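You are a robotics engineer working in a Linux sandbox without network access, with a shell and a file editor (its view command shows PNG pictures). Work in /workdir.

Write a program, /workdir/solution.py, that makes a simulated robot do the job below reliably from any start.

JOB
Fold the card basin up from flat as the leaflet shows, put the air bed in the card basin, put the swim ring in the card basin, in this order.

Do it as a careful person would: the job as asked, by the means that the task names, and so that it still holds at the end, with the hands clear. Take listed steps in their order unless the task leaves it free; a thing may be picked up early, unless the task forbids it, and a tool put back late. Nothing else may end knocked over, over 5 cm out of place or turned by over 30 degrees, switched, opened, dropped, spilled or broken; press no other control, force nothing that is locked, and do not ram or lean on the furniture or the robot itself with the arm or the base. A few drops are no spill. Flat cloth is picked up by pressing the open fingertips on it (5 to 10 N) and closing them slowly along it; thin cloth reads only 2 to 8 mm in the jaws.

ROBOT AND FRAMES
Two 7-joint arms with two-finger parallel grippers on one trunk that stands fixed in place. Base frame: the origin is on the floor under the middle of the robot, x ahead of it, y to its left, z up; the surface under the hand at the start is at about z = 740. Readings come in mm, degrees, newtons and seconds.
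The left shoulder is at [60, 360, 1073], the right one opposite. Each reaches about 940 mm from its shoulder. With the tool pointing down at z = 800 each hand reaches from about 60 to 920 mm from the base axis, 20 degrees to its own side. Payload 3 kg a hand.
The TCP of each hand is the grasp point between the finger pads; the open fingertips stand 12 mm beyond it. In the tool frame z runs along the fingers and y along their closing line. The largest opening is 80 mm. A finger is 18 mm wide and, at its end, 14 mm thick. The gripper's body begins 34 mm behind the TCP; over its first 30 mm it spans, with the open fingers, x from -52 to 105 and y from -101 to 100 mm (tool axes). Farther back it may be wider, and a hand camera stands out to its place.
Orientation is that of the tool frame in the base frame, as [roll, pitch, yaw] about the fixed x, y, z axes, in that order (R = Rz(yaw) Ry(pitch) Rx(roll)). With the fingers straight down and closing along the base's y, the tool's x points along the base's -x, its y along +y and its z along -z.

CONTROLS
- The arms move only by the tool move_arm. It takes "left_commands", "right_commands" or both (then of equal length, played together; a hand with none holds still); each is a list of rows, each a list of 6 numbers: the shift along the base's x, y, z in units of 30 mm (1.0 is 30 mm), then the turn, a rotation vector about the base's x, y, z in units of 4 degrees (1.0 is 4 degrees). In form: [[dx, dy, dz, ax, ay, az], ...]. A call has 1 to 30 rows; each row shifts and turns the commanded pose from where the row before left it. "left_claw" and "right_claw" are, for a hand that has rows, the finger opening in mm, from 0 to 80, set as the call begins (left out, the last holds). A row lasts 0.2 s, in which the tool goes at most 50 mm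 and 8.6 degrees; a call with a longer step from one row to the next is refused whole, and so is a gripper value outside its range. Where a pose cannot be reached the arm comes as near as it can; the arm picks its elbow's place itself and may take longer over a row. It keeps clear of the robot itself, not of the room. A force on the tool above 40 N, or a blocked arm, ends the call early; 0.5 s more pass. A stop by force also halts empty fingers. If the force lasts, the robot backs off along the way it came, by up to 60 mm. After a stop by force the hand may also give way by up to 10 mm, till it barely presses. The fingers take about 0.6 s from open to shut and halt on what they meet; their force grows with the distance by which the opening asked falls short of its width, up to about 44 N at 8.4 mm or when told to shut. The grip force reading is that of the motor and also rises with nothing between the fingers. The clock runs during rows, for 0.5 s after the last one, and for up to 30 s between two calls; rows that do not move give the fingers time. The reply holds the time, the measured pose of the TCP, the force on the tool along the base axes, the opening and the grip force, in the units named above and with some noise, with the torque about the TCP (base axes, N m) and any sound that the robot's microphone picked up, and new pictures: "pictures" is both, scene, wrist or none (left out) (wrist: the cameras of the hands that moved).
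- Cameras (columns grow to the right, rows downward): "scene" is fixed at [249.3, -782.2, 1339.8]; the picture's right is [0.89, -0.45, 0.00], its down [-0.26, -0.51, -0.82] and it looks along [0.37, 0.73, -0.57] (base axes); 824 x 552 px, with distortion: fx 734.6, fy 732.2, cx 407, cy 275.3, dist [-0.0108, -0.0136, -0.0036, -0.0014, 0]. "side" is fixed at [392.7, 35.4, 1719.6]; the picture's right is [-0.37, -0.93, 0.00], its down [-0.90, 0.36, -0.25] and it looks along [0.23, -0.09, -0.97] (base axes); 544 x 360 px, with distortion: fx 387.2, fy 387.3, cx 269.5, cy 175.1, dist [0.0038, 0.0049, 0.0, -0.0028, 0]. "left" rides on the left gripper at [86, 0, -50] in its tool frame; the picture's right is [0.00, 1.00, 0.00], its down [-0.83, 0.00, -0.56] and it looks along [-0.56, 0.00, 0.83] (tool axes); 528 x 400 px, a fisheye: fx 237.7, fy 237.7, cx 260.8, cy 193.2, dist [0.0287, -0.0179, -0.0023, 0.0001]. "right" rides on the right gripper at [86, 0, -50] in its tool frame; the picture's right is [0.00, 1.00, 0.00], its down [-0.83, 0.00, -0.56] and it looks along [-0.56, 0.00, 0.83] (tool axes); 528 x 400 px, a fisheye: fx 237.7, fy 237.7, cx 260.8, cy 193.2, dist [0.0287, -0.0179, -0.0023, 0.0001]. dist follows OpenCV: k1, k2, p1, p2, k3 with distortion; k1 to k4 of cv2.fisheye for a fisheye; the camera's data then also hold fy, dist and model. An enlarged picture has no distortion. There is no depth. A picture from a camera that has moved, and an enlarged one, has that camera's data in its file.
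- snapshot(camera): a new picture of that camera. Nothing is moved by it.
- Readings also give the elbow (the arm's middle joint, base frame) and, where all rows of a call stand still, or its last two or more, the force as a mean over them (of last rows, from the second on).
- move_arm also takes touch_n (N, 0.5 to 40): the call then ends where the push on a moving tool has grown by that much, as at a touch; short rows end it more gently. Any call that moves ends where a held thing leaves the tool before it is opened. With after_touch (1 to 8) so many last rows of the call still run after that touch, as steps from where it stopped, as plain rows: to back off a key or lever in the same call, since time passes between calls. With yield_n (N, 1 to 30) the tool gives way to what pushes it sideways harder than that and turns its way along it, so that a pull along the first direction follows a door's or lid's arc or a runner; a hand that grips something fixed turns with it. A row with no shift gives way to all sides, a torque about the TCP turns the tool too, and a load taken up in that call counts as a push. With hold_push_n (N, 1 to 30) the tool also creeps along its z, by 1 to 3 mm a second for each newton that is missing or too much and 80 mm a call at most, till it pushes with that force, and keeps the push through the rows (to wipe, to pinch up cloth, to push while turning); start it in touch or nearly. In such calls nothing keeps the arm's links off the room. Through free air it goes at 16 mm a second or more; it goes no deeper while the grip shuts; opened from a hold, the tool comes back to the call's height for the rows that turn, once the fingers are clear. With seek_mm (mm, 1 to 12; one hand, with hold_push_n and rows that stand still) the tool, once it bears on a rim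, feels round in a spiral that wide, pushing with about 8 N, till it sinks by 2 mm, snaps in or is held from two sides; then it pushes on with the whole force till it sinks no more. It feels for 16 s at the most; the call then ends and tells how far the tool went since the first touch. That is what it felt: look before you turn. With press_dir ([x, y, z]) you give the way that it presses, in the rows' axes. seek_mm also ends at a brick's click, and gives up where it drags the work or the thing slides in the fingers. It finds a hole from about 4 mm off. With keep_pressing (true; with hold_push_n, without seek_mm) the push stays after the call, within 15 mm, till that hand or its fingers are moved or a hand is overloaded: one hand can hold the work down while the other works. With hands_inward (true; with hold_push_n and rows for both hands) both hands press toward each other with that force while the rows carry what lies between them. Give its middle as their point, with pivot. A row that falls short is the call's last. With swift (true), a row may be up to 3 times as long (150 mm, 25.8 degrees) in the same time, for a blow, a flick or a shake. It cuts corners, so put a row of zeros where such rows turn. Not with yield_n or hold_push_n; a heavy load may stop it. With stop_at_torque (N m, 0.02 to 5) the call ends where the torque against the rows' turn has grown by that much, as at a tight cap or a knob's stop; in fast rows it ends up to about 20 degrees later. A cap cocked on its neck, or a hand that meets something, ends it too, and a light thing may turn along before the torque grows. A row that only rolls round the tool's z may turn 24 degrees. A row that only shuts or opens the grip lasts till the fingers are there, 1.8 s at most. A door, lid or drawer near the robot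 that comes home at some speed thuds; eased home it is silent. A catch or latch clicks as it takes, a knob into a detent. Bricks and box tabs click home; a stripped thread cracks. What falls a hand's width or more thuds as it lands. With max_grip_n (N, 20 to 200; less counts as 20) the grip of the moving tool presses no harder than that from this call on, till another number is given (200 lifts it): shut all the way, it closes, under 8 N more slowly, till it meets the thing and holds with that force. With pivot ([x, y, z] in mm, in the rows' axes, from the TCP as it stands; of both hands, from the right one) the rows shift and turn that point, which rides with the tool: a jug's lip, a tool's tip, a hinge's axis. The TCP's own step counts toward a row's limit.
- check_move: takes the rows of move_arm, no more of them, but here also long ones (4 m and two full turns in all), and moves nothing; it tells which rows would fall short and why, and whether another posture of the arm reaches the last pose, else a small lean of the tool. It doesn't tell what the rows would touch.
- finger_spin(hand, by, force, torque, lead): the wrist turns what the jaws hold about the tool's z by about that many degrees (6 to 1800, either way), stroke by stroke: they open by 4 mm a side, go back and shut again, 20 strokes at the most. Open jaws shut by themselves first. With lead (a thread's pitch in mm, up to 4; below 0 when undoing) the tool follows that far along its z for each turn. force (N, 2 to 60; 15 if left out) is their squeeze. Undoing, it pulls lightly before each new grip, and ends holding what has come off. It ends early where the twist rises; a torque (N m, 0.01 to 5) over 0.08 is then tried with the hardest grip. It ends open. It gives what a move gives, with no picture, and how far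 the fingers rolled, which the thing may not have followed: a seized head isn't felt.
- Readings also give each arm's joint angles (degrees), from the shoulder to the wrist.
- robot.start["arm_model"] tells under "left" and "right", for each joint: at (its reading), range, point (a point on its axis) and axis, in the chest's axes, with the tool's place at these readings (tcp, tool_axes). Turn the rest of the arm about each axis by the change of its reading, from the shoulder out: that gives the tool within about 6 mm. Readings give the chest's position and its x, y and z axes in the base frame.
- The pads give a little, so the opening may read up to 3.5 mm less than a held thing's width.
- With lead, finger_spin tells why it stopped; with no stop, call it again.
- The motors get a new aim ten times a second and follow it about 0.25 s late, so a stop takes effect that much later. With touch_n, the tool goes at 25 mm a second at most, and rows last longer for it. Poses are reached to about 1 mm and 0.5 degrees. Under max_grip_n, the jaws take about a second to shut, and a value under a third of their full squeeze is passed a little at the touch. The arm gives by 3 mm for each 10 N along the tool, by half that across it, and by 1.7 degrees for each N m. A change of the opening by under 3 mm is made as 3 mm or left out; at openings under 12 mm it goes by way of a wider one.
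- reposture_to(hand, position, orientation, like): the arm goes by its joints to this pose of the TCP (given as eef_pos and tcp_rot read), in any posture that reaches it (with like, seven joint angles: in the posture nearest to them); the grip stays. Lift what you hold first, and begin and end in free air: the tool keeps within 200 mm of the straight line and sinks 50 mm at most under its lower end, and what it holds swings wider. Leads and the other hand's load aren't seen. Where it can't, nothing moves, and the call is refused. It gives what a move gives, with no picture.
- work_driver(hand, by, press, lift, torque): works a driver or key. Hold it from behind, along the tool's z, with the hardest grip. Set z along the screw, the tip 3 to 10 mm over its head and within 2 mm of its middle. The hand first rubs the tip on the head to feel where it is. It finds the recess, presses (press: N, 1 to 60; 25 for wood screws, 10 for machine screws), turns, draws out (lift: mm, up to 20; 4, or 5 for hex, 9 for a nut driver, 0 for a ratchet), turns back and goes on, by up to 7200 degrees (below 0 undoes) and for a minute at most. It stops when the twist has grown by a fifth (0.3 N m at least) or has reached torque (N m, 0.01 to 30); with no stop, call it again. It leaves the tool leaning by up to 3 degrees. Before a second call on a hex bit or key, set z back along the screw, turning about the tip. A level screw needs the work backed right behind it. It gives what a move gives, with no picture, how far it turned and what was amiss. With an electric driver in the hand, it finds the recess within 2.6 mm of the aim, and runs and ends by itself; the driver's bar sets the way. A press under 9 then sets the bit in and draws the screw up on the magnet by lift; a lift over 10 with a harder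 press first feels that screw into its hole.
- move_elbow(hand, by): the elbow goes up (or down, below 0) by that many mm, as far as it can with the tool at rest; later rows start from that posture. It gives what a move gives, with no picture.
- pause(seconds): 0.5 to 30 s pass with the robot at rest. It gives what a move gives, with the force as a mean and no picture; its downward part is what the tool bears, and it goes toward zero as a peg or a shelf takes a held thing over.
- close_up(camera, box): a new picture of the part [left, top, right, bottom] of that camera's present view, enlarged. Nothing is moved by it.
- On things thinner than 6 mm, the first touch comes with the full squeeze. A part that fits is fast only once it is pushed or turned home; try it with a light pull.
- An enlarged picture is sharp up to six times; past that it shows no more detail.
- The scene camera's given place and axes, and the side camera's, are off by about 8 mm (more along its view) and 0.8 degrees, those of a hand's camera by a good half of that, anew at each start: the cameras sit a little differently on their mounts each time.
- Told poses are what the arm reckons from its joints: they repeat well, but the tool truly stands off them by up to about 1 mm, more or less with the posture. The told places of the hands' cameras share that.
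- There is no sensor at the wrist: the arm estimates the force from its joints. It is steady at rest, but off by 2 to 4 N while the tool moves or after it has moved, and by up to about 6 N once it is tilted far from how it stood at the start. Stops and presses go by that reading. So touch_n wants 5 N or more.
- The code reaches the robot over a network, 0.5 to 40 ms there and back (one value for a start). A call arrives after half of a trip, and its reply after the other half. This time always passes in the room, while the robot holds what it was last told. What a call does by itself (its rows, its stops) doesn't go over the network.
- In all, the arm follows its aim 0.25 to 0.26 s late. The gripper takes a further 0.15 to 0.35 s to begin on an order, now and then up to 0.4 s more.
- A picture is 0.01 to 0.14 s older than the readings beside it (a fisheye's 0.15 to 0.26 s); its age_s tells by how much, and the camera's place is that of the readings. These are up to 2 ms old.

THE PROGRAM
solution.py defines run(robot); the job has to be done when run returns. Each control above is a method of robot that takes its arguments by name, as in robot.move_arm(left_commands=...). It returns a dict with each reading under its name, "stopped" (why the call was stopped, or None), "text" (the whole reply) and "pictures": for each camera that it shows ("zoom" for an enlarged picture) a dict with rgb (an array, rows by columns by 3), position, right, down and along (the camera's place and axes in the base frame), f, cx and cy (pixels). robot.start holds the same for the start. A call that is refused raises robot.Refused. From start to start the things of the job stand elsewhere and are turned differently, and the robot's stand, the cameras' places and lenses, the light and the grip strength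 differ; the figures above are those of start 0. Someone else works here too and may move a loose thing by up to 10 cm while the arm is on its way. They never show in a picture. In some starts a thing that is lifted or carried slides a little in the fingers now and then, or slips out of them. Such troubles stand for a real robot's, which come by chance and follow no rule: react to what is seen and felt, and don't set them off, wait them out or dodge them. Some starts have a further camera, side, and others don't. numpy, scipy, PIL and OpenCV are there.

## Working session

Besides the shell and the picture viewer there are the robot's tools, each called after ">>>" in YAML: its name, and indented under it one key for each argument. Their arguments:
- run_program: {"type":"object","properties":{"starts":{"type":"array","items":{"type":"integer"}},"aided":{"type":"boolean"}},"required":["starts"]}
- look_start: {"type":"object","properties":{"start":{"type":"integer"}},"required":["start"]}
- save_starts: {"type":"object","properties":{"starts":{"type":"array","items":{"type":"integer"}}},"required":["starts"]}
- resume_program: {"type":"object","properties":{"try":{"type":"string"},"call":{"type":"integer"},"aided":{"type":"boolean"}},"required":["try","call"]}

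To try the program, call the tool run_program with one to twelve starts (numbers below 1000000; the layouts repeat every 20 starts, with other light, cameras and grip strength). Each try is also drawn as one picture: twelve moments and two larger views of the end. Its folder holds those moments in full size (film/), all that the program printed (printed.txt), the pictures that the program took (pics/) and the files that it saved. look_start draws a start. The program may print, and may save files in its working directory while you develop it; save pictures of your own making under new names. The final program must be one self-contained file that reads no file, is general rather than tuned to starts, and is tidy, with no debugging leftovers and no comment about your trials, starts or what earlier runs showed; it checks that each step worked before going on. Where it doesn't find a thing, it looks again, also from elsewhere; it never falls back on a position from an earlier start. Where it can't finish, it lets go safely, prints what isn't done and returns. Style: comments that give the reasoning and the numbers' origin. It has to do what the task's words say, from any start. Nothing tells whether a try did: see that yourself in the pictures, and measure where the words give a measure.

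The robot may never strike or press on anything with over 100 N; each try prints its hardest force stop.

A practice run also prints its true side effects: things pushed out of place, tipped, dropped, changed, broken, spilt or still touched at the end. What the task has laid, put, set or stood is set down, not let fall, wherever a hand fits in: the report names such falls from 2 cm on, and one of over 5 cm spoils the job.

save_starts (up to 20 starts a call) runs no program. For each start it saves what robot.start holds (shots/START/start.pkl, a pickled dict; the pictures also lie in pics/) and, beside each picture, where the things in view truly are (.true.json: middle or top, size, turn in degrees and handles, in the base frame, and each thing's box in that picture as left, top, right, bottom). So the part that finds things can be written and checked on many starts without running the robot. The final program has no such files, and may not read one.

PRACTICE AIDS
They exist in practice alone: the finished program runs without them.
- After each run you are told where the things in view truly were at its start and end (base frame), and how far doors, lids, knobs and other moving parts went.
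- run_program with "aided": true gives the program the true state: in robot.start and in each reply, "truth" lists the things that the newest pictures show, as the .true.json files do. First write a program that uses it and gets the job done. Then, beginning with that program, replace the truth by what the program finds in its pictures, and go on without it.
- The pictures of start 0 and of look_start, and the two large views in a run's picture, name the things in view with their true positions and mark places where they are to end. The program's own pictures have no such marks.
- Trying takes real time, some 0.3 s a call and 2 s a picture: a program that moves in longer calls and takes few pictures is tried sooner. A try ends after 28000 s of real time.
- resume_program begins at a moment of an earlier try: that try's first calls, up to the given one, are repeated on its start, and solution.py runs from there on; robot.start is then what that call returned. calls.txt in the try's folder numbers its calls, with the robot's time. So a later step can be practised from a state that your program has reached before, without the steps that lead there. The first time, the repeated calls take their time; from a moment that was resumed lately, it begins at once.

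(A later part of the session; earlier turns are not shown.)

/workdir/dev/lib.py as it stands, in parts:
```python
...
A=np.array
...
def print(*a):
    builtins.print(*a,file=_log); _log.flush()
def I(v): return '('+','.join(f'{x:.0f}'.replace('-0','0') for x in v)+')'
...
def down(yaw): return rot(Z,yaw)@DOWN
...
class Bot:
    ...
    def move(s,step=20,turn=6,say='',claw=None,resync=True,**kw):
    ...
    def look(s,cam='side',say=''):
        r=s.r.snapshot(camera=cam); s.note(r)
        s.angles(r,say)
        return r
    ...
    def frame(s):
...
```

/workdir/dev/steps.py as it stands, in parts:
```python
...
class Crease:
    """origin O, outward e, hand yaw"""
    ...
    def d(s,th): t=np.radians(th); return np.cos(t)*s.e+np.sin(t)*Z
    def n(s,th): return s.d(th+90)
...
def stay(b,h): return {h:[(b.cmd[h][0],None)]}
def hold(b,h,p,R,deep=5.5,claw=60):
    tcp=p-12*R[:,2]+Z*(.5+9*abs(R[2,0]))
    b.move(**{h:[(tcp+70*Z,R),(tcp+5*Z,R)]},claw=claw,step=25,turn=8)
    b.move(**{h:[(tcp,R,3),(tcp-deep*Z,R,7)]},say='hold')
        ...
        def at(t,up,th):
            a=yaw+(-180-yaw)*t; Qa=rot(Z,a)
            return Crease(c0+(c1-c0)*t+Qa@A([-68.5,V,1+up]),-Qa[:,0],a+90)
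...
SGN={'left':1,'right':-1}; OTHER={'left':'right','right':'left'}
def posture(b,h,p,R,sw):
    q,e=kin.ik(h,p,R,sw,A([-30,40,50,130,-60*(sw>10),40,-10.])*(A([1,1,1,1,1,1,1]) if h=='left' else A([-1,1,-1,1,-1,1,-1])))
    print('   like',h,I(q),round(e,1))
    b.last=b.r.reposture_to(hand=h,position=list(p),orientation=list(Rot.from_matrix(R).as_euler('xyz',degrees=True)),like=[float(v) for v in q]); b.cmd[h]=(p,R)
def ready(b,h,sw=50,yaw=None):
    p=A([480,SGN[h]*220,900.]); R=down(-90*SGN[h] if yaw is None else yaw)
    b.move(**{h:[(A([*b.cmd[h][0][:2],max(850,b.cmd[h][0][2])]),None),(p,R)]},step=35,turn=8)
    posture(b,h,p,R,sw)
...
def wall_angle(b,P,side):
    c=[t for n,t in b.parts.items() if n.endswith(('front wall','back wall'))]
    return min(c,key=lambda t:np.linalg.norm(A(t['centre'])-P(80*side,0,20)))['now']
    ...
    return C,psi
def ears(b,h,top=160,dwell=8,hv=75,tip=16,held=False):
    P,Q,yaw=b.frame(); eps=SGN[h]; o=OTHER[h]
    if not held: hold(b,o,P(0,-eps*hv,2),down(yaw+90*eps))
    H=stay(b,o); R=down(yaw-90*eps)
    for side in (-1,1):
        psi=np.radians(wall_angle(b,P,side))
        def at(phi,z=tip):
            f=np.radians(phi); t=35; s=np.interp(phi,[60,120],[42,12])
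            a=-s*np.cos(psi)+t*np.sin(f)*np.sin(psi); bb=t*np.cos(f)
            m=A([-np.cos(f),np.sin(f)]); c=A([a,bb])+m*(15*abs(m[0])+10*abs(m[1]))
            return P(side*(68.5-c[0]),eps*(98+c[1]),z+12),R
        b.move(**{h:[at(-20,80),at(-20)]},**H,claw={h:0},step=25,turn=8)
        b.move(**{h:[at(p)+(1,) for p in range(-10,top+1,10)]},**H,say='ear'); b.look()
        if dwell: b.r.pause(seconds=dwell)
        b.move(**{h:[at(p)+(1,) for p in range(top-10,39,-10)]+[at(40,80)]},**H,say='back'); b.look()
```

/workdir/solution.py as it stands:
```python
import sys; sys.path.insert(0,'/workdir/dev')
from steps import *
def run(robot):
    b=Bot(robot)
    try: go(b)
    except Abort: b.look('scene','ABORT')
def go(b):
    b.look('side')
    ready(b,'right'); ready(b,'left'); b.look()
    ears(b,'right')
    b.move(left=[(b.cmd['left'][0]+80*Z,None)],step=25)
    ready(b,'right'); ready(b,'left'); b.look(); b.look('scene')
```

>>> resume_program:
  try: "runs/023_start11"
  call: 59
  aided: true

```text
start 11: the program ran to its end; ended at 184 s after 11 calls; force stops 1, the hardest at 75 N; side effects: card pool is still touched; card pool left back ear is still touched; picture: runs/027_start11/film.png
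truly, at the start (base frame, mm): card basin middle [484.0, 42.0, 741.0], turned -94.0 degrees; air bed middle [462.0, -224.0, 749.0], turned -39.0 degrees; card basin top [488.0, 42.0, 742.0], turned -94.0 degrees; swim ring middle [461.0, 389.0, 749.0], turned -113.0 degrees; card basin right back ear middle [566.0, -92.0, 741.0], turned to 0.0 degrees (shut 90.0, open 0.0); card basin leaflet middle [730.0, 42.0, 873.0], turned -107.0 degrees; card basin right inner wall middle [473.0, -133.0, 741.0], turned to 0.0 degrees (shut 90.0, open 0.0); card basin right wall top middle [474.0, -108.0, 741.0], turned to 0.0 degrees (shut 90.0, open 0.0); card basin right outer wall middle [476.0, -82.0, 741.0], turned to 0.0 degrees (shut 90.0, open 0.0); card basin left inner wall middle [496.0, 218.0, 741.0], turned to 0.0 degrees (shut 90.0, open 0.0); card basin left wall top middle [494.0, 192.0, 741.0], turned to 0.0 degrees (shut 90.0, open 0.0); card basin back wall middle [576.0, 36.0, 741.0], turned to -0.0 degrees (shut 90.0, open 0.0); card basin left outer wall middle [493.0, 167.0, 741.0], turned to 0.0 degrees (shut 90.0, open 0.0); card basin left back ear middle [583.0, 165.0, 741.0], turned to 0.0 degrees (shut 90.0, open 0.0); card basin left front ear middle [403.0, 177.0, 741.0], turned to 0.0 degrees (shut 90.0, open 0.0); card basin right front ear middle [385.0, -80.0, 741.0], turned to 0.0 degrees (shut 90.0, open 0.0)
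truly, at the end (base frame, mm): card basin middle [384.0, 75.0, 741.0], turned 98.0 degrees; air bed middle [462.0, -224.0, 749.0], turned -39.0 degrees; card basin top [380.0, 74.0, 742.0], turned 98.0 degrees; swim ring middle [461.0, 389.0, 749.0], turned -113.0 degrees; card basin left back ear middle [339.0, -59.0, 765.0], turned to 21.3 degrees (shut 90.0, open 0.0); card basin right outer wall middle [368.0, 198.0, 741.0], turned to 0.8 degrees (shut 90.0, open 0.0); card basin back wall middle [312.0, 65.0, 764.0], turned to 79.0 degrees (shut 90.0, open 0.0); card basin left wall top middle [404.0, -74.0, 741.0], turned to 0.5 degrees (shut 90.0, open 0.0); card basin left outer wall middle [400.0, -48.0, 741.0], turned to 0.5 degrees (shut 90.0, open 0.0); card basin left inner wall middle [407.0, -99.0, 742.0], turned to 0.2 degrees (shut 90.0, open 0.0); card basin right back ear middle [295.0, 193.0, 763.0], turned to -0.2 degrees (shut 90.0, open 0.0); card basin right wall top middle [364.0, 224.0, 742.0], turned to 1.2 degrees (shut 90.0, open 0.0); card basin front wall middle [464.0, 85.0, 761.0], turned to 60.2 degrees (shut 90.0, open 0.0); card basin right front ear middle [446.0, 213.0, 760.0], turned to 0.0 degrees (shut 90.0, open 0.0); card basin right inner wall middle [361.0, 249.0, 743.0], turned to -0.0 degrees (shut 90.0, open 0.0); card basin left front ear middle [480.0, -42.0, 760.0], turned to -0.0 degrees (shut 90.0, open 0.0)
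truly, parts that move: card basin right back ear turns from 90 (shut) to 0 (open) degrees: 0 at the start, -0.2 to 0.1 on the way, -0.2 at the end; card basin right inner wall turns from 90 (shut) to 0 (open) degrees: 0 at the start, 0 to 0 on the way, -0 at the end; card basin right wall top turns from 90 (shut) to 0 (open) degrees: 0 at the start, 0 to 1.2 on the way, 1.2 at the end; card basin right outer wall turns from 90 (shut) to 0 (open) degrees: 0 at the start, 0 to 0.8 on the way, 0.8 at the end; card basin left inner wall turns from 90 (shut) to 0 (open) degrees: 0 at the start, 0 to 0.2 on the way, 0.2 at the end; card basin left wall top turns from 90 (shut) to 0 (open) degrees: 0 at the start, 0 to 0.5 on the way, 0.5 at the end; card basin back wall turns from 90 (shut) to 0 (open) degrees: -0 at the start, -0 to 79.6 on the way, 79 at the end; card basin left outer wall turns from 90 (shut) to 0 (open) degrees: 0 at the start, 0 to 0.5 on the way, 0.5 at the end
```

```bash
cd /workdir && ./pl 220
```

```text
      [363.0, 43.0, 741.0] yaw 90.0 tilt 0 bw=72 fw=60
   like right (107,-50,-91,143,-63,59,-28) 0.0
   like left (-73,50,89,143,-63,59,-28) 0.0
      [363.0, 43.0, 741.0] yaw 90.0 tilt 0 bw=72 fw=60
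[177.8] hold l: p(364,118,754) e(0,0,5) F(-1,4,19) w60 s44(146,-87,42) 
[184.0] ear l: p(365,121,755) e(2,3,6) F(2,0,0) w60 s44(147,-87,42) r: p(317,-72,771) e(-1,-45,3) F(0,0,0) w0 s41(149,-85,39) stopped in row 12 (left hand): the force on the tool passed its limit at 75 N (the readings ar
     ABORT [384.0, 75.0, 741.0] yaw 97.0 tilt 0 bw=79 fw=60 lbe=22 row=1 rwt=1
```

View /workdir/runs/027_start11/film.png

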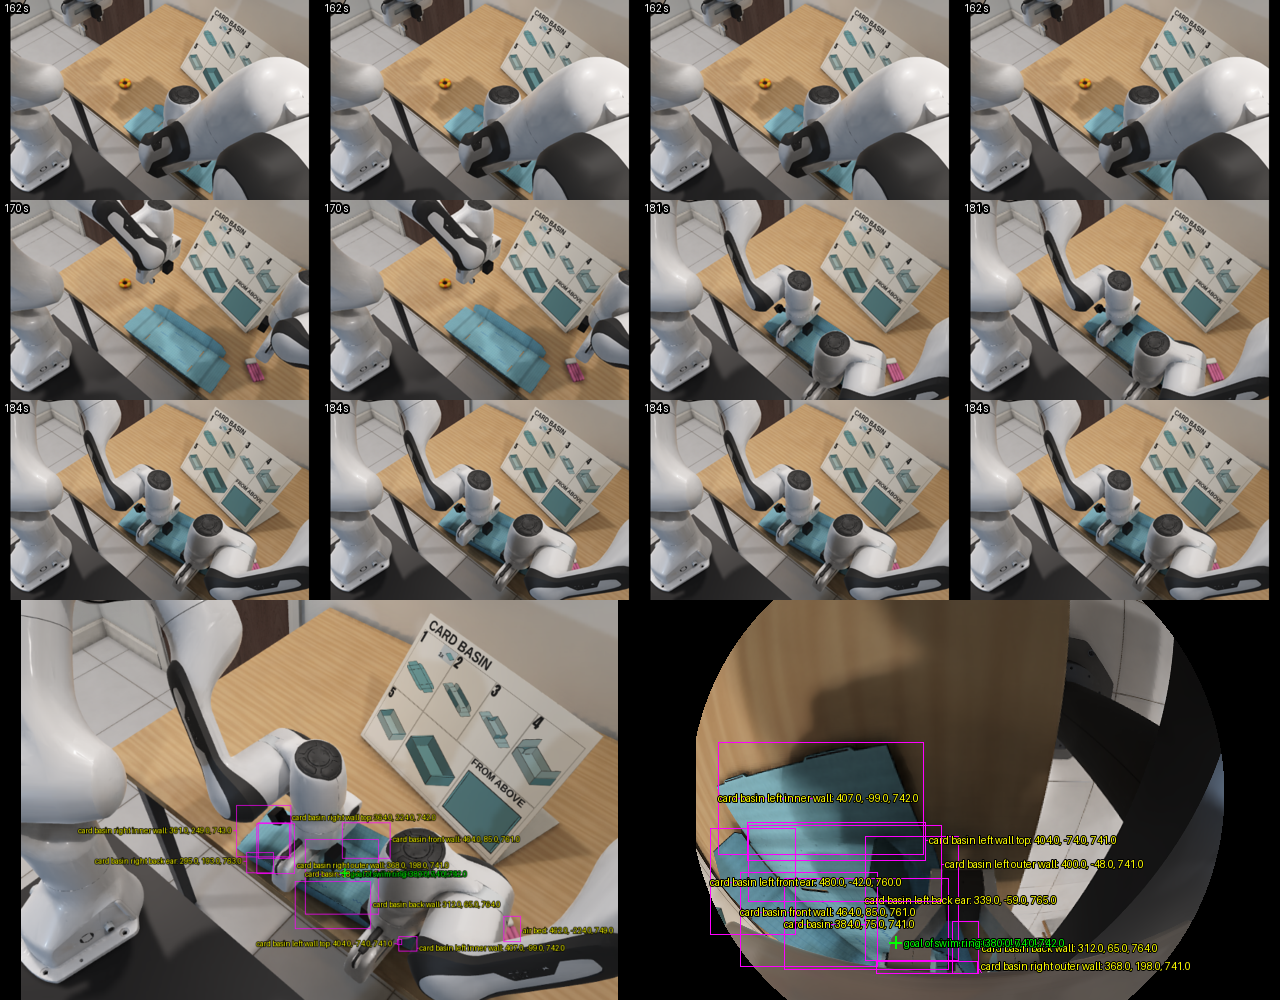

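```bash
cd /workdir && cat runs/027_start11/log.txt | tail -2 | cut -c150-700; ./v2 side scene
```

```text
 hand): the force on the tool passed its limit at 75 N (the readings are from after the stop); the commanded pose is now the measured one
```

```bash
cd /workdir && cat runs/027_start11/calls.txt | tail -12; python3 - <<'E'
s=open('dev/steps.py').read()
s=s.replace("A([-30,40,50,130,-60*(sw>10),40,-10.])*(A([1,1,1,1,1,1,1]) if h=='left' else A([-1,1,-1,1,-1,1,-1])))","A([-30,40,50,130,-60*(sw>10),40,-10.]))")
s=s.replace("""        b.move(**{h:[at(p)+(1,) for p in range(-10,top+1,10)]},**H,say='ear'); b.look()
""","""        if fine:
            b.look()
            for p in range(0,top+1,20): b.move(**{h:[at(p-10)+(1,),at(p)+(1,)]},**H,say=f'ear {p}'); b.look()
        else: b.move(**{h:[at(p)+(1,) for p in range(-10,top+1,10)]},**H,say='ear'); b.look()
""").replace("held=False):","held=False,fine=False):")
open('dev/steps.py','w').write(s)
E
sed -i "s/ears(b,'right')/ears(b,'right',fine=True)/" solution.py
```

```text
59 161.9 s snapshot
60 161.9 s snapshot
61 164.5 s move_arm
62 167.6 s reposture_to
63 170.4 s move_arm
64 172.6 s reposture_to
65 172.7 s snapshot
66 175.2 s move_arm
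67 177.8 s move_arm
68 181.1 s move_arm
69 184.0 s move_arm
70 184.1 s snapshot
```

>>> resume_program:
  try: "runs/023_start11"
  call: 59
  aided: true

```text
start 11: the program ran to its end; ended at 187 s after 20 calls; force stops 1, the hardest at 44 N; side effects: none; picture: runs/028_start11/film.png
truly, at the start (base frame, mm): card basin middle [484.0, 42.0, 741.0], turned -94.0 degrees; air bed middle [462.0, -224.0, 749.0], turned -39.0 degrees; card basin top [488.0, 42.0, 742.0], turned -94.0 degrees; swim ring middle [461.0, 389.0, 749.0], turned -113.0 degrees; card basin right back ear middle [566.0, -92.0, 741.0], turned to 0.0 degrees (shut 90.0, open 0.0); card basin leaflet middle [730.0, 42.0, 873.0], turned -107.0 degrees; card basin right inner wall middle [473.0, -133.0, 741.0], turned to 0.0 degrees (shut 90.0, open 0.0); card basin right wall top middle [474.0, -108.0, 741.0], turned to 0.0 degrees (shut 90.0, open 0.0); card basin right outer wall middle [476.0, -82.0, 741.0], turned to 0.0 degrees (shut 90.0, open 0.0); card basin left inner wall middle [496.0, 218.0, 741.0], turned to 0.0 degrees (shut 90.0, open 0.0); card basin left wall top middle [494.0, 192.0, 741.0], turned to 0.0 degrees (shut 90.0, open 0.0); card basin back wall middle [576.0, 36.0, 741.0], turned to -0.0 degrees (shut 90.0, open 0.0); card basin left outer wall middle [493.0, 167.0, 741.0], turned to 0.0 degrees (shut 90.0, open 0.0); card basin left back ear middle [583.0, 165.0, 741.0], turned to 0.0 degrees (shut 90.0, open 0.0); card basin left front ear middle [403.0, 177.0, 741.0], turned to 0.0 degrees (shut 90.0, open 0.0); card basin right front ear middle [385.0, -80.0, 741.0], turned to 0.0 degrees (shut 90.0, open 0.0)
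truly, at the end (base frame, mm): card basin middle [389.0, 67.0, 741.0], turned 99.0 degrees; air bed middle [462.0, -224.0, 749.0], turned -39.0 degrees; card basin top [385.0, 66.0, 742.0], turned 99.0 degrees; swim ring middle [461.0, 389.0, 749.0], turned -113.0 degrees; card basin left back ear middle [343.0, -69.0, 765.0], turned to 15.9 degrees (shut 90.0, open 0.0); card basin right outer wall middle [370.0, 190.0, 741.0], turned to 0.9 degrees (shut 90.0, open 0.0); card basin back wall middle [315.0, 56.0, 764.0], turned to 73.7 degrees (shut 90.0, open 0.0); card basin right wall top middle [367.0, 215.0, 742.0], turned to 0.8 degrees (shut 90.0, open 0.0); card basin right back ear middle [296.0, 183.0, 762.0], turned to -0.2 degrees (shut 90.0, open 0.0); card basin left outer wall middle [408.0, -56.0, 741.0], turned to 0.5 degrees (shut 90.0, open 0.0); card basin left wall top middle [412.0, -82.0, 741.0], turned to 0.4 degrees (shut 90.0, open 0.0); card basin left inner wall middle [416.0, -107.0, 742.0], turned to 0.2 degrees (shut 90.0, open 0.0); card basin front wall middle [469.0, 79.0, 762.0], turned to 60.4 degrees (shut 90.0, open 0.0); card basin right front ear middle [448.0, 206.0, 760.0], turned to 0.0 degrees (shut 90.0, open 0.0); card basin right inner wall middle [363.0, 241.0, 743.0], turned to -0.0 degrees (shut 90.0, open 0.0); card basin left front ear middle [487.0, -48.0, 760.0], turned to -0.0 degrees (shut 90.0, open 0.0)
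truly, parts that move: card basin right back ear turns from 90 (shut) to 0 (open) degrees: 0 at the start, -0.2 to 0.1 on the way, -0.2 at the end; card basin right inner wall turns from 90 (shut) to 0 (open) degrees: 0 at the start, 0 to 0 on the way, -0 at the end; card basin right wall top turns from 90 (shut) to 0 (open) degrees: 0 at the start, 0 to 0.8 on the way, 0.8 at the end; card basin right outer wall turns from 90 (shut) to 0 (open) degrees: 0 at the start, 0 to 1.2 on the way, 0.9 at the end; card basin left inner wall turns from 90 (shut) to 0 (open) degrees: 0 at the start, 0 to 0.2 on the way, 0.2 at the end; card basin left wall top turns from 90 (shut) to 0 (open) degrees: 0 at the start, 0 to 5.4 on the way, 0.4 at the end; card basin back wall turns from 90 (shut) to 0 (open) degrees: -0 at the start, -0 to 100.8 on the way, 73.7 at the end; card basin left outer wall turns from 90 (shut) to 0 (open) degrees: 0 at the start, -6.6 to 0.5 on the way, 0.5 at the end
```

```bash
cd /workdir && ./pl 220
```

```text
      [363.0, 43.0, 741.0] yaw 90.0 tilt 0 bw=72 fw=60
   like right (-73,50,89,143,-63,58,-28) 0.0
   like left (-73,50,89,143,-63,59,-28) 0.0
      [363.0, 43.0, 741.0] yaw 90.0 tilt 0 bw=72 fw=60
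[178.7] hold l: p(364,119,754) e(0,0,5) F(-2,3,19) w60 s44(146,-87,42) 
      [363.0, 43.0, 741.0] yaw 90.0 tilt 0 bw=72 fw=60
[183.1] ear 0 l: p(364,119,754) e(0,0,5) F(-2,4,20) w60 s44(146,-87,42) r: p(265,-89,768) e(-1,0,0) F(0,0,1) w0 s38(155,-87,36) 
      [363.0, 43.0, 741.0] yaw 90.0 tilt 0 bw=75 fw=60 lbe=6
[184.1] ear 20 l: p(364,119,754) e(0,0,5) F(-2,3,19) w60 s44(146,-87,42) r: p(275,-93,768) e(-1,0,0) F(-1,1,1) w0 s39(155,-87,36) 
      [363.0, 43.0, 741.0] yaw 90.0 tilt 0 bw=85 fw=60 lbe=12
[185.0] ear 40 l: p(364,119,754) e(0,0,5) F(-2,3,19) w60 s44(146,-87,42) r: p(288,-93,768) e(-1,0,0) F(-2,-1,0) w0 s38(154,-86,36) 
      [363.0, 43.0, 741.0] yaw 90.0 tilt 0 bw=92 fw=60 lbe=26
[186.0] ear 60 l: p(364,119,755) e(0,0,6) F(-1,4,21) w60 s44(147,-87,42) r: p(300,-89,770) e(-2,-3,2) F(-6,-14,9) w0 s38(152,-85,37) 
      [364.0, 43.0, 743.0] yaw 90.0 tilt 1 bw=101 fw=60 lbe=36 low=-7 lwt=5 row=1
[187.3] ear 80 l: p(368,125,755) e(4,6,6) F(0,0,0) w60 s44(147,-87,42) r: p(312,-81,770) e(-3,-8,2) F(0,1,0) w10 s39(150,-84,37) stopped in row 2 (right hand): the force on the tool passed its limit at 44 N (the readings
     ABORT [389.0, 67.0, 741.0] yaw 99.0 tilt 0 bw=74 fw=60 lbe=16 row=1 rwt=1
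```

```bash
cd /workdir && python3 - <<'E'
s=open('dev/steps.py').read()
i=s.index("def ears")
s=s[:i]+'''def ear(b,h,side,dwell=0,fine=False,psi=76,final=14):
    P,Q,yaw=b.frame(); eps=SGN[h]; o=OTHER[h]; H=stay(b,o)
    C=Crease(P(side*68.5,eps*98,1),side*Q[:,0],0); d,n,ev=C.d(psi),C.n(psi),eps*Q[:,1]
    def at(phi,s=21,t=18,off=10.5):
        f=np.radians(phi); e=np.cos(f)*ev+np.sin(f)*n; m=np.sin(f)*ev-np.cos(f)*n
        return C.O+s*d+t*e+off*m,np.stack([m,np.cross(-d,m),-d],1)
    b.move(**{h:[at(0,90,off=22),at(0,off=22)]},**H,claw={h:44},step=25,turn=8)
    way=[at(0)+(2,)]+[at(p)+(1,) for p in np.arange(7.5,91,7.5)]+[at(90,off=k)+(1,) for k in (4,-2,-8,-14,-20,-26)]
    if fine:
        for i in range(0,len(way),3): b.move(**{h:way[i:i+3]},**H,say=f'ear {i}'); b.look()
    else: b.move(**{h:way},**H,say='ear'); b.look()
    for w in (34,24,final):
        b.move(**{h:[at(90,t=w/2-2,off=-26)+(2,)]},**H)
        b.move(**{h:[at(90,t=w/2-2,off=-26)+(3,)]},**H,claw={h:w},say=f'pinch {w}'); print(b.last[h+'_grip_force']); b.look()
    if dwell: b.r.pause(seconds=dwell)
    b.move(**{h:[at(90,t=18,off=-26)+(4,)]},**H,claw={h:44})
    b.move(**{h:[at(90,off=k)+(1,) for k in (-17,-8,1,10,20,30)]+[at(90,90,off=30)]},**H,say='back'); b.look()
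def hold_floor(b,o,hv=70):
    P,Q,yaw=b.frame(); hold(b,o,P(0,SGN[o]*hv,2),down(yaw-90*SGN[o]),deep=5,claw=76)
'''
open('dev/steps.py','w').write(s)
E
cat > solution.py <<'E'
import sys; sys.path.insert(0,'/workdir/dev')
from steps import *
def run(robot):
    b=Bot(robot)
    try: go(b)
    except Abort: b.look('scene','ABORT')
def go(b):
    b.look('side')
    hold_floor(b,'left')
    ear(b,'right',-1,fine=True)
    ear(b,'right',1,dwell=10)
    b.move(left=[(b.cmd['left'][0]+80*Z,None)],step=25)
    ready(b,'right'); ready(b,'left'); b.look(); b.look('scene')
E
grep -n reposture runs/028_start11/calls.txt
```

```text
62:62 168.5 s reposture_to
64:64 173.6 s reposture_to
```

>>> resume_program:
  try: "runs/028_start11"
  call: 65
  aided: true

```text
start 11: the program ran to its end; ended at 223 s after 33 calls; force stops 0; side effects: card pool is still touched; card pool front is still touched; card pool left front ear is still touched; picture: runs/029_start11/film.png
truly, at the start (base frame, mm): card basin middle [484.0, 42.0, 741.0], turned -94.0 degrees; air bed middle [462.0, -224.0, 749.0], turned -39.0 degrees; card basin top [488.0, 42.0, 742.0], turned -94.0 degrees; swim ring middle [461.0, 389.0, 749.0], turned -113.0 degrees; card basin right back ear middle [566.0, -92.0, 741.0], turned to 0.0 degrees (shut 90.0, open 0.0); card basin leaflet middle [730.0, 42.0, 873.0], turned -107.0 degrees; card basin right inner wall middle [473.0, -133.0, 741.0], turned to 0.0 degrees (shut 90.0, open 0.0); card basin right wall top middle [474.0, -108.0, 741.0], turned to 0.0 degrees (shut 90.0, open 0.0); card basin right outer wall middle [476.0, -82.0, 741.0], turned to 0.0 degrees (shut 90.0, open 0.0); card basin left inner wall middle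 [496.0, 218.0, 741.0], turned to 0.0 degrees (shut 90.0, open 0.0); card basin left wall top middle [494.0, 192.0, 741.0], turned to 0.0 degrees (shut 90.0, open 0.0); card basin back wall middle [576.0, 36.0, 741.0], turned to -0.0 degrees (shut 90.0, open 0.0); card basin left outer wall middle [493.0, 167.0, 741.0], turned to 0.0 degrees (shut 90.0, open 0.0); card basin left back ear middle [583.0, 165.0, 741.0], turned to 0.0 degrees (shut 90.0, open 0.0); card basin left front ear middle [403.0, 177.0, 741.0], turned to 0.0 degrees (shut 90.0, open 0.0); card basin right front ear middle [385.0, -80.0, 741.0], turned to 0.0 degrees (shut 90.0, open 0.0)
truly, at the end (base frame, mm): card basin middle [364.0, 43.0, 741.0], turned 90.0 degrees; air bed middle [462.0, -224.0, 749.0], turned -39.0 degrees; card basin top [360.0, 43.0, 742.0], turned 90.0 degrees; swim ring middle [461.0, 389.0, 749.0], turned -113.0 degrees; card basin left front ear middle [413.0, -51.0, 773.0], turned to 98.0 degrees (shut 90.0, open 0.0); card basin right outer wall middle [364.0, 167.0, 741.0], turned to 0.1 degrees (shut 90.0, open 0.0); card basin left outer wall middle [363.0, -81.0, 741.0], turned to 0.3 degrees (shut 90.0, open 0.0); card basin left wall top middle [363.0, -107.0, 741.0], turned to 0.1 degrees (shut 90.0, open 0.0); card basin right wall top middle [364.0, 193.0, 741.0], turned to 0.1 degrees (shut 90.0, open 0.0); card basin right back ear middle [289.0, 172.0, 762.0], turned to 0.1 degrees (shut 90.0, open 0.0); card basin left inner wall middle [363.0, -133.0, 741.0], turned to -0.0 degrees (shut 90.0, open 0.0); card basin right front ear middle [441.0, 171.0, 761.0], turned to 0.0 degrees (shut 90.0, open 0.0); card basin back wall middle [288.0, 43.0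, 763.0], turned to 71.8 degrees (shut 90.0, open 0.0); card basin left back ear middle [316.0, -52.0, 771.0], turned to 96.1 degrees (shut 90.0, open 0.0); card basin front wall middle [441.0, 43.0, 763.0], turned to 67.0 degrees (shut 90.0, open 0.0); card basin right inner wall middle [364.0, 219.0, 741.0], turned to -0.0 degrees (shut 90.0, open 0.0)
truly, parts that move: card basin right back ear turns from 90 (shut) to 0 (open) degrees: 0 at the start, 0 to 0.1 on the way, 0.1 at the end; card basin right inner wall turns from 90 (shut) to 0 (open) degrees: 0 at the start, 0 to 0 on the way, -0 at the end; card basin right wall top turns from 90 (shut) to 0 (open) degrees: 0 at the start, 0 to 0.1 on the way, 0.1 at the end; card basin right outer wall turns from 90 (shut) to 0 (open) degrees: 0 at the start, 0 to 0.1 on the way, 0.1 at the end; card basin left inner wall turns from 90 (shut) to 0 (open) degrees: 0 at the start, 0 to 0 on the way, -0 at the end; card basin left wall top turns from 90 (shut) to 0 (open) degrees: 0 at the start, 0 to 0.1 on the way, 0.1 at the end; card basin back wall turns from 90 (shut) to 0 (open) degrees: -0 at the start, -0 to 77.3 on the way, 71.8 at the end; card basin left outer wall turns from 90 (shut) to 0 (open) degrees: 0 at the start, 0 to 0.3 on the way, 0.3 at the end
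```

```bash
cd /workdir && ./pl 200
```

```text
      [363.0, 43.0, 741.0] yaw 90.0 tilt 0 bw=72 fw=60
[179.0] hold l: p(363,113,754) e(-1,-1,5) F(-1,2,16) w76 s45(146,-87,42) 
[184.2] ear 0 l: p(363,113,754) e(-1,-1,5) F(-1,2,14) w76 s45(146,-87,42) r: p(285,-75,760) e(1,0,0) F(-1,0,0) w44 s-19(160,-39,-10) 
      [363.0, 43.0, 741.0] yaw 90.0 tilt 0 bw=77 fw=60 lbe=15
[185.4] ear 3 l: p(363,113,754) e(-1,-1,5) F(-2,2,17) w76 s45(146,-87,42) r: p(293,-75,762) e(1,0,0) F(-1,0,0) w44 s-20(158,-49,-10) 
      [363.0, 43.0, 741.0] yaw 90.0 tilt 0 bw=77 fw=60 lbe=38
[186.7] ear 6 l: p(363,113,754) e(-1,-1,5) F(-2,3,18) w76 s45(146,-87,42) r: p(300,-72,764) e(1,0,0) F(-1,-1,0) w44 s-19(155,-60,-8) 
      [363.0, 43.0, 741.0] yaw 90.0 tilt 0 bw=76 fw=60 lbe=61
[188.0] ear 9 l: p(363,113,754) e(-1,-1,5) F(-2,2,16) w76 s45(146,-87,42) r: p(306,-68,766) e(1,0,0) F(0,0,-1) w44 s-16(153,-69,-5) 
      [363.0, 43.0, 741.0] yaw 90.0 tilt 0 bw=74 fw=60 lbe=83
[189.2] ear 12 l: p(363,113,754) e(-1,-1,5) F(-2,2,16) w76 s45(146,-87,42) r: p(307,-53,766) e(0,0,0) F(0,-1,0) w44 s-12(151,-65,-1) 
      [363.0, 43.0, 741.0] yaw 90.0 tilt 0 bw=74 fw=60 lbe=107
[190.3] ear 15 l: p(363,113,754) e(-1,-1,5) F(-1,2,17) w76 s45(146,-87,42) r: p(307,-34,766) e(0,0,0) F(-2,-1,0) w44 s-11(150,-58,1) 
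      [363.0, 43.0, 741.0] yaw 90.0 tilt 0 bw=72 fw=60 lbe=127
[191.1] ear 18 l: p(363,113,754) e(-1,-1,5) F(-1,2,16) w76 s45(146,-87,42) r: p(308,-29,766) e(1,0,0) F(0,-1,0) w44 s-10(150,-56,1) 
      [363.0, 43.0, 741.0] yaw 90.0 tilt 0 bw=72 fw=60 lbe=131
[198.0] pinch 34 l: p(363,112,754) e(-1,-1,5) F(-1,2,16) w76 s45(146,-87,42) r: p(304,-28,765) e(0,0,0) F(-1,0,0) w34 s-11(150,-56,1) 
0.6
      [364.0, 43.0, 741.0] yaw 90.0 tilt 0 bw=74 fw=60 lbe=139
[205.0] pinch 24 l: p(363,112,754) e(-1,-1,5) F(-1,2,16) w76 s45(146,-87,42) r: p(299,-29,764) e(0,0,0) F(-2,1,-1) w24 s-11(150,-57,1) 
0.1
      [364.0, 43.0, 741.0] yaw 90.0 tilt 0 bw=74 fw=60 lbe=149
[211.9] pinch 14 l: p(363,112,754) e(-1,-1,5) F(-1,2,16) w76 s45(146,-87,42) r: p(295,-28,763) e(0,0,0) F(-1,-1,0) w14 s-11(150,-57,0) 
0.6
      [364.0, 43.0, 741.0] yaw 90.0 tilt 0 bw=74 fw=60 lbe=162
[215.8] back l: p(363,112,754) e(-1,-1,5) F(-1,2,17) w76 s45(146,-87,42) r: p(291,-85,833) e(1,-1,0) F(-1,-1,-1) w44 s-2(163,-57,10) 
      [364.0, 43.0, 741.0] yaw 90.0 tilt 0 bw=72 fw=60 lbe=96
[223.1] ear l: p(363,112,754) e(-1,-1,5) F(-1,1,16) w76 s45(146,-87,42) r: p(420,-60,766) e(1,-31,0) F(0,-1,0) w44 s-27(130,54,47) right hand out of reach, approached as far as the arm can: row 16 (ro
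     ABORT [364.0, 43.0, 741.0] yaw 90.0 tilt 0 bw=72 fw=67 lbe=96 lfe=98
```

```bash
cd /workdir && tail -2 runs/029_start11/log.txt | cut -c170-600; tail -32 runs/029_start11/calls.txt | tr '\n' ';'
```

```text
 far as the arm can: row 16 (row 16: the arm would meet the other arm; short by 6.0 mm and 0.0 degrees)

67 176.4 s move_arm;68 179.0 s move_arm;69 182.9 s move_arm;70 184.2 s move_arm;71 184.2 s snapshot;72 185.4 s move_arm;73 185.4 s snapshot;74 186.7 s move_arm;75 186.7 s snapshot;76 188.0 s move_arm;77 188.0 s snapshot;78 189.2 s move_arm;79 189.2 s snapshot;80 190.3 s move_arm;81 190.4 s snapshot;82 191.1 s move_arm;83 191.1 s snapshot;84 192.1 s move_arm;85 198.0 s move_arm;86 198.1 s snapshot;87 199.0 s move_arm;88 205.0 s move_arm;89 205.0 s snapshot;90 205.9 s move_arm;91 211.9 s move_arm;92 211.9 s snapshot;93 213.2 s move_arm;94 215.8 s move_arm;95 215.8 s snapshot;96 219.4 s move_arm;97 223.1 s move_arm;98 223.2 s snapshot;
```

```bash
cd /workdir && python3 - <<'E'
s=open('dev/steps.py').read()
i=s.index("def ear(")
s=s[:i]+'''def ear(b,h,side,psi=76,w=30,last=-34):
    P,Q,yaw=b.frame(); eps=SGN[h]; o=OTHER[h]; H=stay(b,o)
    C=Crease(P(side*68.5,eps*98,1),side*Q[:,0],0); d,n,ev=C.d(psi),C.n(psi),eps*Q[:,1]
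    def at(phi,s=21,t=9,off=10.5):
        f=np.radians(phi); e=np.cos(f)*ev+np.sin(f)*n; m=np.sin(f)*ev-np.cos(f)*n
        return C.O+s*d+t*e+off*m,np.stack([m,np.cross(-d,m),-d],1)
    posture(b,h,*at(0,130,off=22),50)
    b.move(**{h:[at(0,off=22)]},**H,claw={h:w},step=20,say='down')
    way=[at(0)+(2,)]+[at(p)+(1,) for p in np.arange(7.5,91,7.5)]+[at(90,off=last)+(8,)]
    b.move(**{h:way},**H,say='ear'); b.look()
    b.move(**{h:[at(90,off=25)+(8,),at(90,130,off=25)]},**H,say='back'); b.look()
def hold_floor(b,o,hv=70):
    P,Q,yaw=b.frame(); hold(b,o,P(0,SGN[o]*hv,2),down(yaw-90*SGN[o]),deep=5,claw=76)
'''
open('dev/steps.py','w').write(s)
E
cat > solution.py <<'E'
import sys; sys.path.insert(0,'/workdir/dev')
from steps import *
def run(robot):
    b=Bot(robot)
    try: go(b)
    except Abort: b.look('scene','ABORT')
def go(b):
    b.look('side')
    hold_floor(b,'left')
    ear(b,'right',-1)
    ear(b,'right',1)
    b.move(left=[(b.cmd['left'][0]+80*Z,None)],step=25)
    ready(b,'right'); ready(b,'left'); b.look(); b.look('scene')
    hold_floor(b,'right',50)
    ear(b,'left',-1)
    ear(b,'left',1)
    b.move(right=[(b.cmd['right'][0]+80*Z,None)],step=25)
    ready(b,'right'); ready(b,'left'); b.look(); b.look('scene')
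E
```

```text
(no output)
```

>>> resume_program:
  try: "runs/028_start11"
  call: 65
  aided: true

```text
start 11: the program ran to its end; ended at 263 s after 43 calls; force stops 0; side effects: none; picture: runs/030_start11/film.png
truly, at the start (base frame, mm): card basin middle [484.0, 42.0, 741.0], turned -94.0 degrees; air bed middle [462.0, -224.0, 749.0], turned -39.0 degrees; card basin top [488.0, 42.0, 742.0], turned -94.0 degrees; swim ring middle [461.0, 389.0, 749.0], turned -113.0 degrees; card basin right back ear middle [566.0, -92.0, 741.0], turned to 0.0 degrees (shut 90.0, open 0.0); card basin leaflet middle [730.0, 42.0, 873.0], turned -107.0 degrees; card basin right inner wall middle [473.0, -133.0, 741.0], turned to 0.0 degrees (shut 90.0, open 0.0); card basin right wall top middle [474.0, -108.0, 741.0], turned to 0.0 degrees (shut 90.0, open 0.0); card basin right outer wall middle [476.0, -82.0, 741.0], turned to 0.0 degrees (shut 90.0, open 0.0); card basin left inner wall middle [496.0, 218.0, 741.0], turned to 0.0 degrees (shut 90.0, open 0.0); card basin left wall top middle [494.0, 192.0, 741.0], turned to 0.0 degrees (shut 90.0, open 0.0); card basin back wall middle [576.0, 36.0, 741.0], turned to -0.0 degrees (shut 90.0, open 0.0); card basin left outer wall middle [493.0, 167.0, 741.0], turned to 0.0 degrees (shut 90.0, open 0.0); card basin left back ear middle [583.0, 165.0, 741.0], turned to 0.0 degrees (shut 90.0, open 0.0); card basin left front ear middle [403.0, 177.0, 741.0], turned to 0.0 degrees (shut 90.0, open 0.0); card basin right front ear middle [385.0, -80.0, 741.0], turned to 0.0 degrees (shut 90.0, open 0.0)
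truly, at the end (base frame, mm): card basin middle [353.0, 47.0, 741.0], turned 85.0 degrees; air bed middle [462.0, -224.0, 749.0], turned -39.0 degrees; card basin top [349.0, 47.0, 742.0], turned 85.0 degrees; swim ring middle [461.0, 389.0, 749.0], turned -113.0 degrees; card basin right front ear middle [453.0, 168.0, 749.0], turned to -0.4 degrees (shut 90.0, open 0.0); card basin right inner wall middle [368.0, 222.0, 741.0], turned to -0.0 degrees (shut 90.0, open 0.0); card basin right wall top middle [365.0, 197.0, 741.0], turned to 0.1 degrees (shut 90.0, open 0.0); card basin right outer wall middle [363.0, 171.0, 741.0], turned to 0.0 degrees (shut 90.0, open 0.0); card basin left front ear middle [431.0, -89.0, 749.0], turned to -0.0 degrees (shut 90.0, open 0.0); card basin right back ear middle [314.0, 156.0, 772.0], turned to 77.5 degrees (shut 90.0, open 0.0); card basin left inner wall middle [338.0, -128.0, 741.0], turned to -0.0 degrees (shut 90.0, open 0.0); card basin front wall middle [443.0, 39.0, 749.0], turned to 20.5 degrees (shut 90.0, open 0.0); card basin left wall top middle [340.0, -103.0, 741.0], turned to 0.1 degrees (shut 90.0, open 0.0); card basin left outer wall middle [342.0, -77.0, 741.0], turned to 0.1 degrees (shut 90.0, open 0.0); card basin left back ear middle [296.0, -53.0, 772.0], turned to 77.8 degrees (shut 90.0, open 0.0); card basin back wall middle [277.0, 53.0, 763.0], turned to 70.1 degrees (shut 90.0, open 0.0)
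truly, parts that move: card basin right back ear turns from 90 (shut) to 0 (open) degrees: 0 at the start, 0 to 151.3 on the way, 77.5 at the end; card basin right inner wall turns from 90 (shut) to 0 (open) degrees: 0 at the start, 0 to 0 on the way, -0 at the end; card basin right wall top turns from 90 (shut) to 0 (open) degrees: 0 at the start, 0 to 0.1 on the way, 0.1 at the end; card basin right outer wall turns from 90 (shut) to 0 (open) degrees: 0 at the start, 0 to 0.1 on the way, 0 at the end; card basin left inner wall turns from 90 (shut) to 0 (open) degrees: 0 at the start, 0 to 0 on the way, -0 at the end; card basin left wall top turns from 90 (shut) to 0 (open) degrees: 0 at the start, 0 to 0.1 on the way, 0.1 at the end; card basin back wall turns from 90 (shut) to 0 (open) degrees: -0 at the start, -0 to 72.3 on the way, 70.1 at the end; card basin left outer wall turns from 90 (shut) to 0 (open) degrees: 0 at the start, 0 to 0.3 on the way, 0.1 at the end
```

```bash
cd /workdir && ./pl 260
```

```text
      [363.0, 43.0, 741.0] yaw 90.0 tilt 0 bw=72 fw=60
[179.0] hold l: p(363,113,754) e(-1,0,5) F(-2,3,16) w76 s44(146,-86,42) 
   like right (135,-48,-86,162,-85,58,119) 2.3
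[187.9] down l: p(363,113,754) e(0,-1,5) F(-1,3,16) w76 s45(146,-87,42) r: p(269,-64,756) e(0,0,0) F(-1,0,0) w30 s-19(161,-30,-10) 
[192.8] ear l: p(363,113,754) e(0,-1,5) F(-1,2,16) w76 s45(146,-87,42) r: p(298,-20,763) e(0,1,0) F(0,0,0) w30 s-9(149,-59,2) 
      [363.0, 43.0, 741.0] yaw 90.0 tilt 0 bw=71 fw=60 lbe=152
[196.2] back l: p(363,113,754) e(0,-1,5) F(-1,4,16) w76 s45(146,-87,42) r: p(271,-80,869) e(-1,0,-1) F(0,1,0) w30 s5(166,-51,19) 
      [363.0, 43.0, 741.0] yaw 90.0 tilt 0 bw=70 fw=60 lbe=78
   like right (-36,54,72,122,-49,64,-115) 0.0
[202.7] down l: p(362,113,754) e(-2,0,5) F(-4,6,17) w76 s45(146,-87,42) r: p(458,-65,757) e(0,0,1) F(1,-1,1) w30 s49(123,-58,53) 
[207.7] ear l: p(362,113,754) e(-1,-1,5) F(-3,4,17) w76 s45(146,-87,42) r: p(428,-21,764) e(0,0,0) F(0,0,0) w30 s35(125,-42,42) 
      [353.0, 47.0, 741.0] yaw 85.0 tilt 0 bw=70 fw=4 lbe=78
[211.1] back l: p(362,113,754) e(-1,-1,5) F(-3,5,17) w76 s45(146,-87,42) r: p(454,-80,870) e(0,0,0) F(0,0,0) w30 s30(131,-30,52) 
      [353.0, 47.0, 741.0] yaw 85.0 tilt 0 bw=70 fw=22 lbe=78
   like right (-73,50,89,143,-63,58,-28) 0.0
   like left (-73,50,89,143,-63,59,-28) 0.0
      [353.0, 47.0, 741.0] yaw 85.0 tilt 0 bw=70 fw=22 lbe=78
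      [353.0, 47.0, 741.0] yaw 85.0 tilt 0 bw=70 fw=22 lbe=78
[224.3] hold r: p(348,-3,754) e(0,0,5) F(-2,-3,15) w76 s45(135,-80,44) 
   like left (-72,53,101,174,-88,59,104) 8.8
[231.1] down l: p(268,161,756) e(0,0,0) F(0,0,0) w30 s14(170,46,-32) r: p(348,-3,754) e(0,0,5) F(-2,-2,15) w76 s45(135,-80,44) 
[236.1] ear l: p(294,116,764) e(0,0,1) F(0,1,-1) w30 s-1(165,37,-18) r: p(348,-3,754) e(0,0,5) F(-1,-3,15) w76 s45(135,-80,44) 
      [353.0, 47.0, 741.0] yaw 85.0 tilt 0 bw=71 fw=22 lbe=78 rbe=151
[239.9] back l: p(272,177,870) e(0,0,0) F(0,0,-1) w30 s-0(157,142,-19) r: p(348,-3,754) e(0,0,5) F(-2,-3,16) w76 s45(135,-80,44) 
      [353.0, 47.0, 741.0] yaw 85.0 tilt 0 bw=70 fw=22 lbe=78 rbe=78
   like left (-49,52,76,129,-51,65,-124) 0.0
[247.0] down l: p(456,145,757) e(-1,0,1) F(0,0,1) w30 s49(131,-62,54) r: p(348,-3,754) e(0,0,5) F(-1,-3,15) w76 s45(135,-80,44) 
[251.9] ear l: p(422,106,764) e(-1,1,0) F(-1,1,1) w30 s35(134,-48,42) r: p(348,-3,754) e(0,0,5) F(-1,-2,15) w76 s45(135,-80,44) 
      [353.0, 47.0, 741.0] yaw 85.0 tilt 0 bw=70 fw=8 lbe=78 rbe=78
[255.3] back l: p(454,161,870) e(0,0,0) F(0,0,0) w30 s31(138,-34,53) r: p(348,-3,754) e(0,0,5) F(-1,-2,15) w76 s45(135,-80,44) 
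      [353.0, 47.0, 741.0] yaw 85.0 tilt 0 bw=70 fw=20 lbe=78 rbe=78
   like right (-73,50,89,143,-63,58,-28) 0.0
   like left (-73,50,89,143,-63,59,-28) 0.0
      [353.0, 47.0, 741.0] yaw 85.0 tilt 0 bw=70 fw=20 lbe=78 rbe=78
      [353.0, 47.0, 741.0] yaw 85.0 tilt 0 bw=70 fw=20 lbe=78 rbe=78
```

```bash
cd /workdir && python3 - <<'E'
s=open('dev/steps.py').read()
i=s.index("def ear(")
s=s[:i]+'''def ear_pose(P,Q,side,eps,phi,psi=76,w=30,chi0=40):
    C=Crease(P(side*68.5,eps*98,1),side*Q[:,0],0); d,n,ev=C.d(psi),C.n(psi),eps*Q[:,1]
    e=lambda a: np.cos(np.radians(a))*ev+np.sin(np.radians(a))*n
    chi=chi0+phi*(90-chi0)/90; m=e(chi-90)
    p=C.O+38*e(phi)+1.5*e(phi-90)-(w/2+14)*e(chi)+9*m
    low=p[2]-(w/2+14)*abs(e(chi)[2])-9*abs(m[2])
    return p+d*((745-low)/d[2]+12),np.stack([m,np.cross(-d,m),-d],1)
def ear(b,h,side,w=30,last=45):
    P,Q,yaw=b.frame(); eps=SGN[h]; o=OTHER[h]; H=stay(b,o)
    at=lambda phi: ear_pose(P,Q,side,eps,phi)
    p,R=at(0); p=p+side*Q[:,0]*(46*np.cos(np.radians(wall_angle(b,P,side)))-3)
    posture(b,h,p+110*Z,R,45)
    b.move(**{h:[(p,R)]},**H,claw={h:w},step=20,say='down')
    p,R=at(90); ev=eps*Q[:,1]
    way=[at(0)+(2,)]+[at(a)+(1,) for a in np.arange(7.5,91,7.5)]+[(p-last*ev,R,8)]
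    b.move(**{h:way},**H,say='ear'); b.look()
    b.move(**{h:[(p+15*ev,R,8),(p+15*ev+110*Z,R)]},**H,say='back'); b.look()
def hold_floor(b,o,hv=70):
    P,Q,yaw=b.frame(); hold(b,o,P(0,SGN[o]*hv,2),down(yaw-90*SGN[o]),deep=5,claw=76)
'''
open('dev/steps.py','w').write(s)
E
cat > tmp/k2.py <<'E'
import sys; sys.path.insert(0,'/workdir/dev')
import os; os.chdir('/workdir/tmp')
from steps import *
import builtins
for x in (363,400):
  for y in (-50,0,50):
    P=lambda u,v,z: A([x+u,y+v,740+z]); Q=np.eye(3)
    for side in(-1,):
      for phi,up in((0,110),(0,0),(90,0)):
        p,R=ear_pose(P,Q,side,1,phi); p=p+up*Z+side*X*(11 if phi==0 else 0)
        builtins.print(x,y,side,phi,I(p),*[I(q)+f'{e:.0f}' for q,e in [kin.ik('left',p,R,sw,A([-30,40,50,130,-60,40,-10.])) for sw in(30,45)]])
E
python3 tmp/k2.py
```

```text
363 -50 -1 0 (250,70,873) (-55,31,104,163,-75,42,74)0 (-50,46,98,162,-83,56,77)0
363 -50 -1 0 (250,70,763) (-14,34,58,155,-101,38,96)0 (-25,48,66,156,-105,51,92)0
363 -50 -1 90 (298,58,764) (-14,36,55,150,-99,37,38)0 (-26,49,65,151,-103,50,35)0
363 0 -1 0 (250,120,873) (-73,33,114,171,-77,40,70)0 (-66,47,104,170,-84,54,72)0
363 0 -1 0 (250,120,763) (-25,33,60,161,-109,37,96)0 (-36,46,67,162,-111,50,91)0
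363 0 -1 90 (298,108,764) (-25,34,58,156,-105,36,38)0 (-36,47,66,157,-108,49,33)0
363 50 -1 0 (250,170,873) (-79,44,110,174,-80,51,64)9 (-76,53,105,174,-84,59,65)8
363 50 -1 0 (250,170,763) (-38,32,62,166,-117,36,95)0 (-49,45,67,168,-118,49,87)0
363 50 -1 90 (298,158,764) (-37,33,59,161,-112,34,37)0 (-48,46,66,162,-114,47,30)0
400 -50 -1 0 (287,70,873) (126,-30,-82,160,-75,41,70)0 (130,-45,-85,159,-83,55,72)0
400 -50 -1 0 (287,70,763) (-16,35,56,152,-101,37,90)0 (-27,48,65,153,-105,50,87)0
400 -50 -1 90 (335,58,764) (-16,37,53,146,-97,36,32)0 (-27,50,63,147,-102,49,30)0
400 0 -1 0 (287,120,873) (108,-32,-72,167,-78,39,65)0 (-66,46,100,166,-85,53,68)0
400 0 -1 0 (287,120,763) (-27,34,58,158,-108,36,90)0 (-38,47,66,159,-110,49,85)0
400 0 -1 90 (335,108,764) (-26,36,56,152,-104,34,32)0 (-38,48,65,153,-107,48,28)0
400 50 -1 0 (287,170,873) (-91,34,116,173,-80,37,58)0 (-83,47,106,173,-87,51,60)0
400 50 -1 0 (287,170,763) (-39,33,60,163,-115,35,88)0 (-51,46,66,164,-116,47,81)0
400 50 -1 90 (335,158,764) (-37,34,57,156,-110,33,30)0 (-49,47,65,158,-112,46,24)0
```

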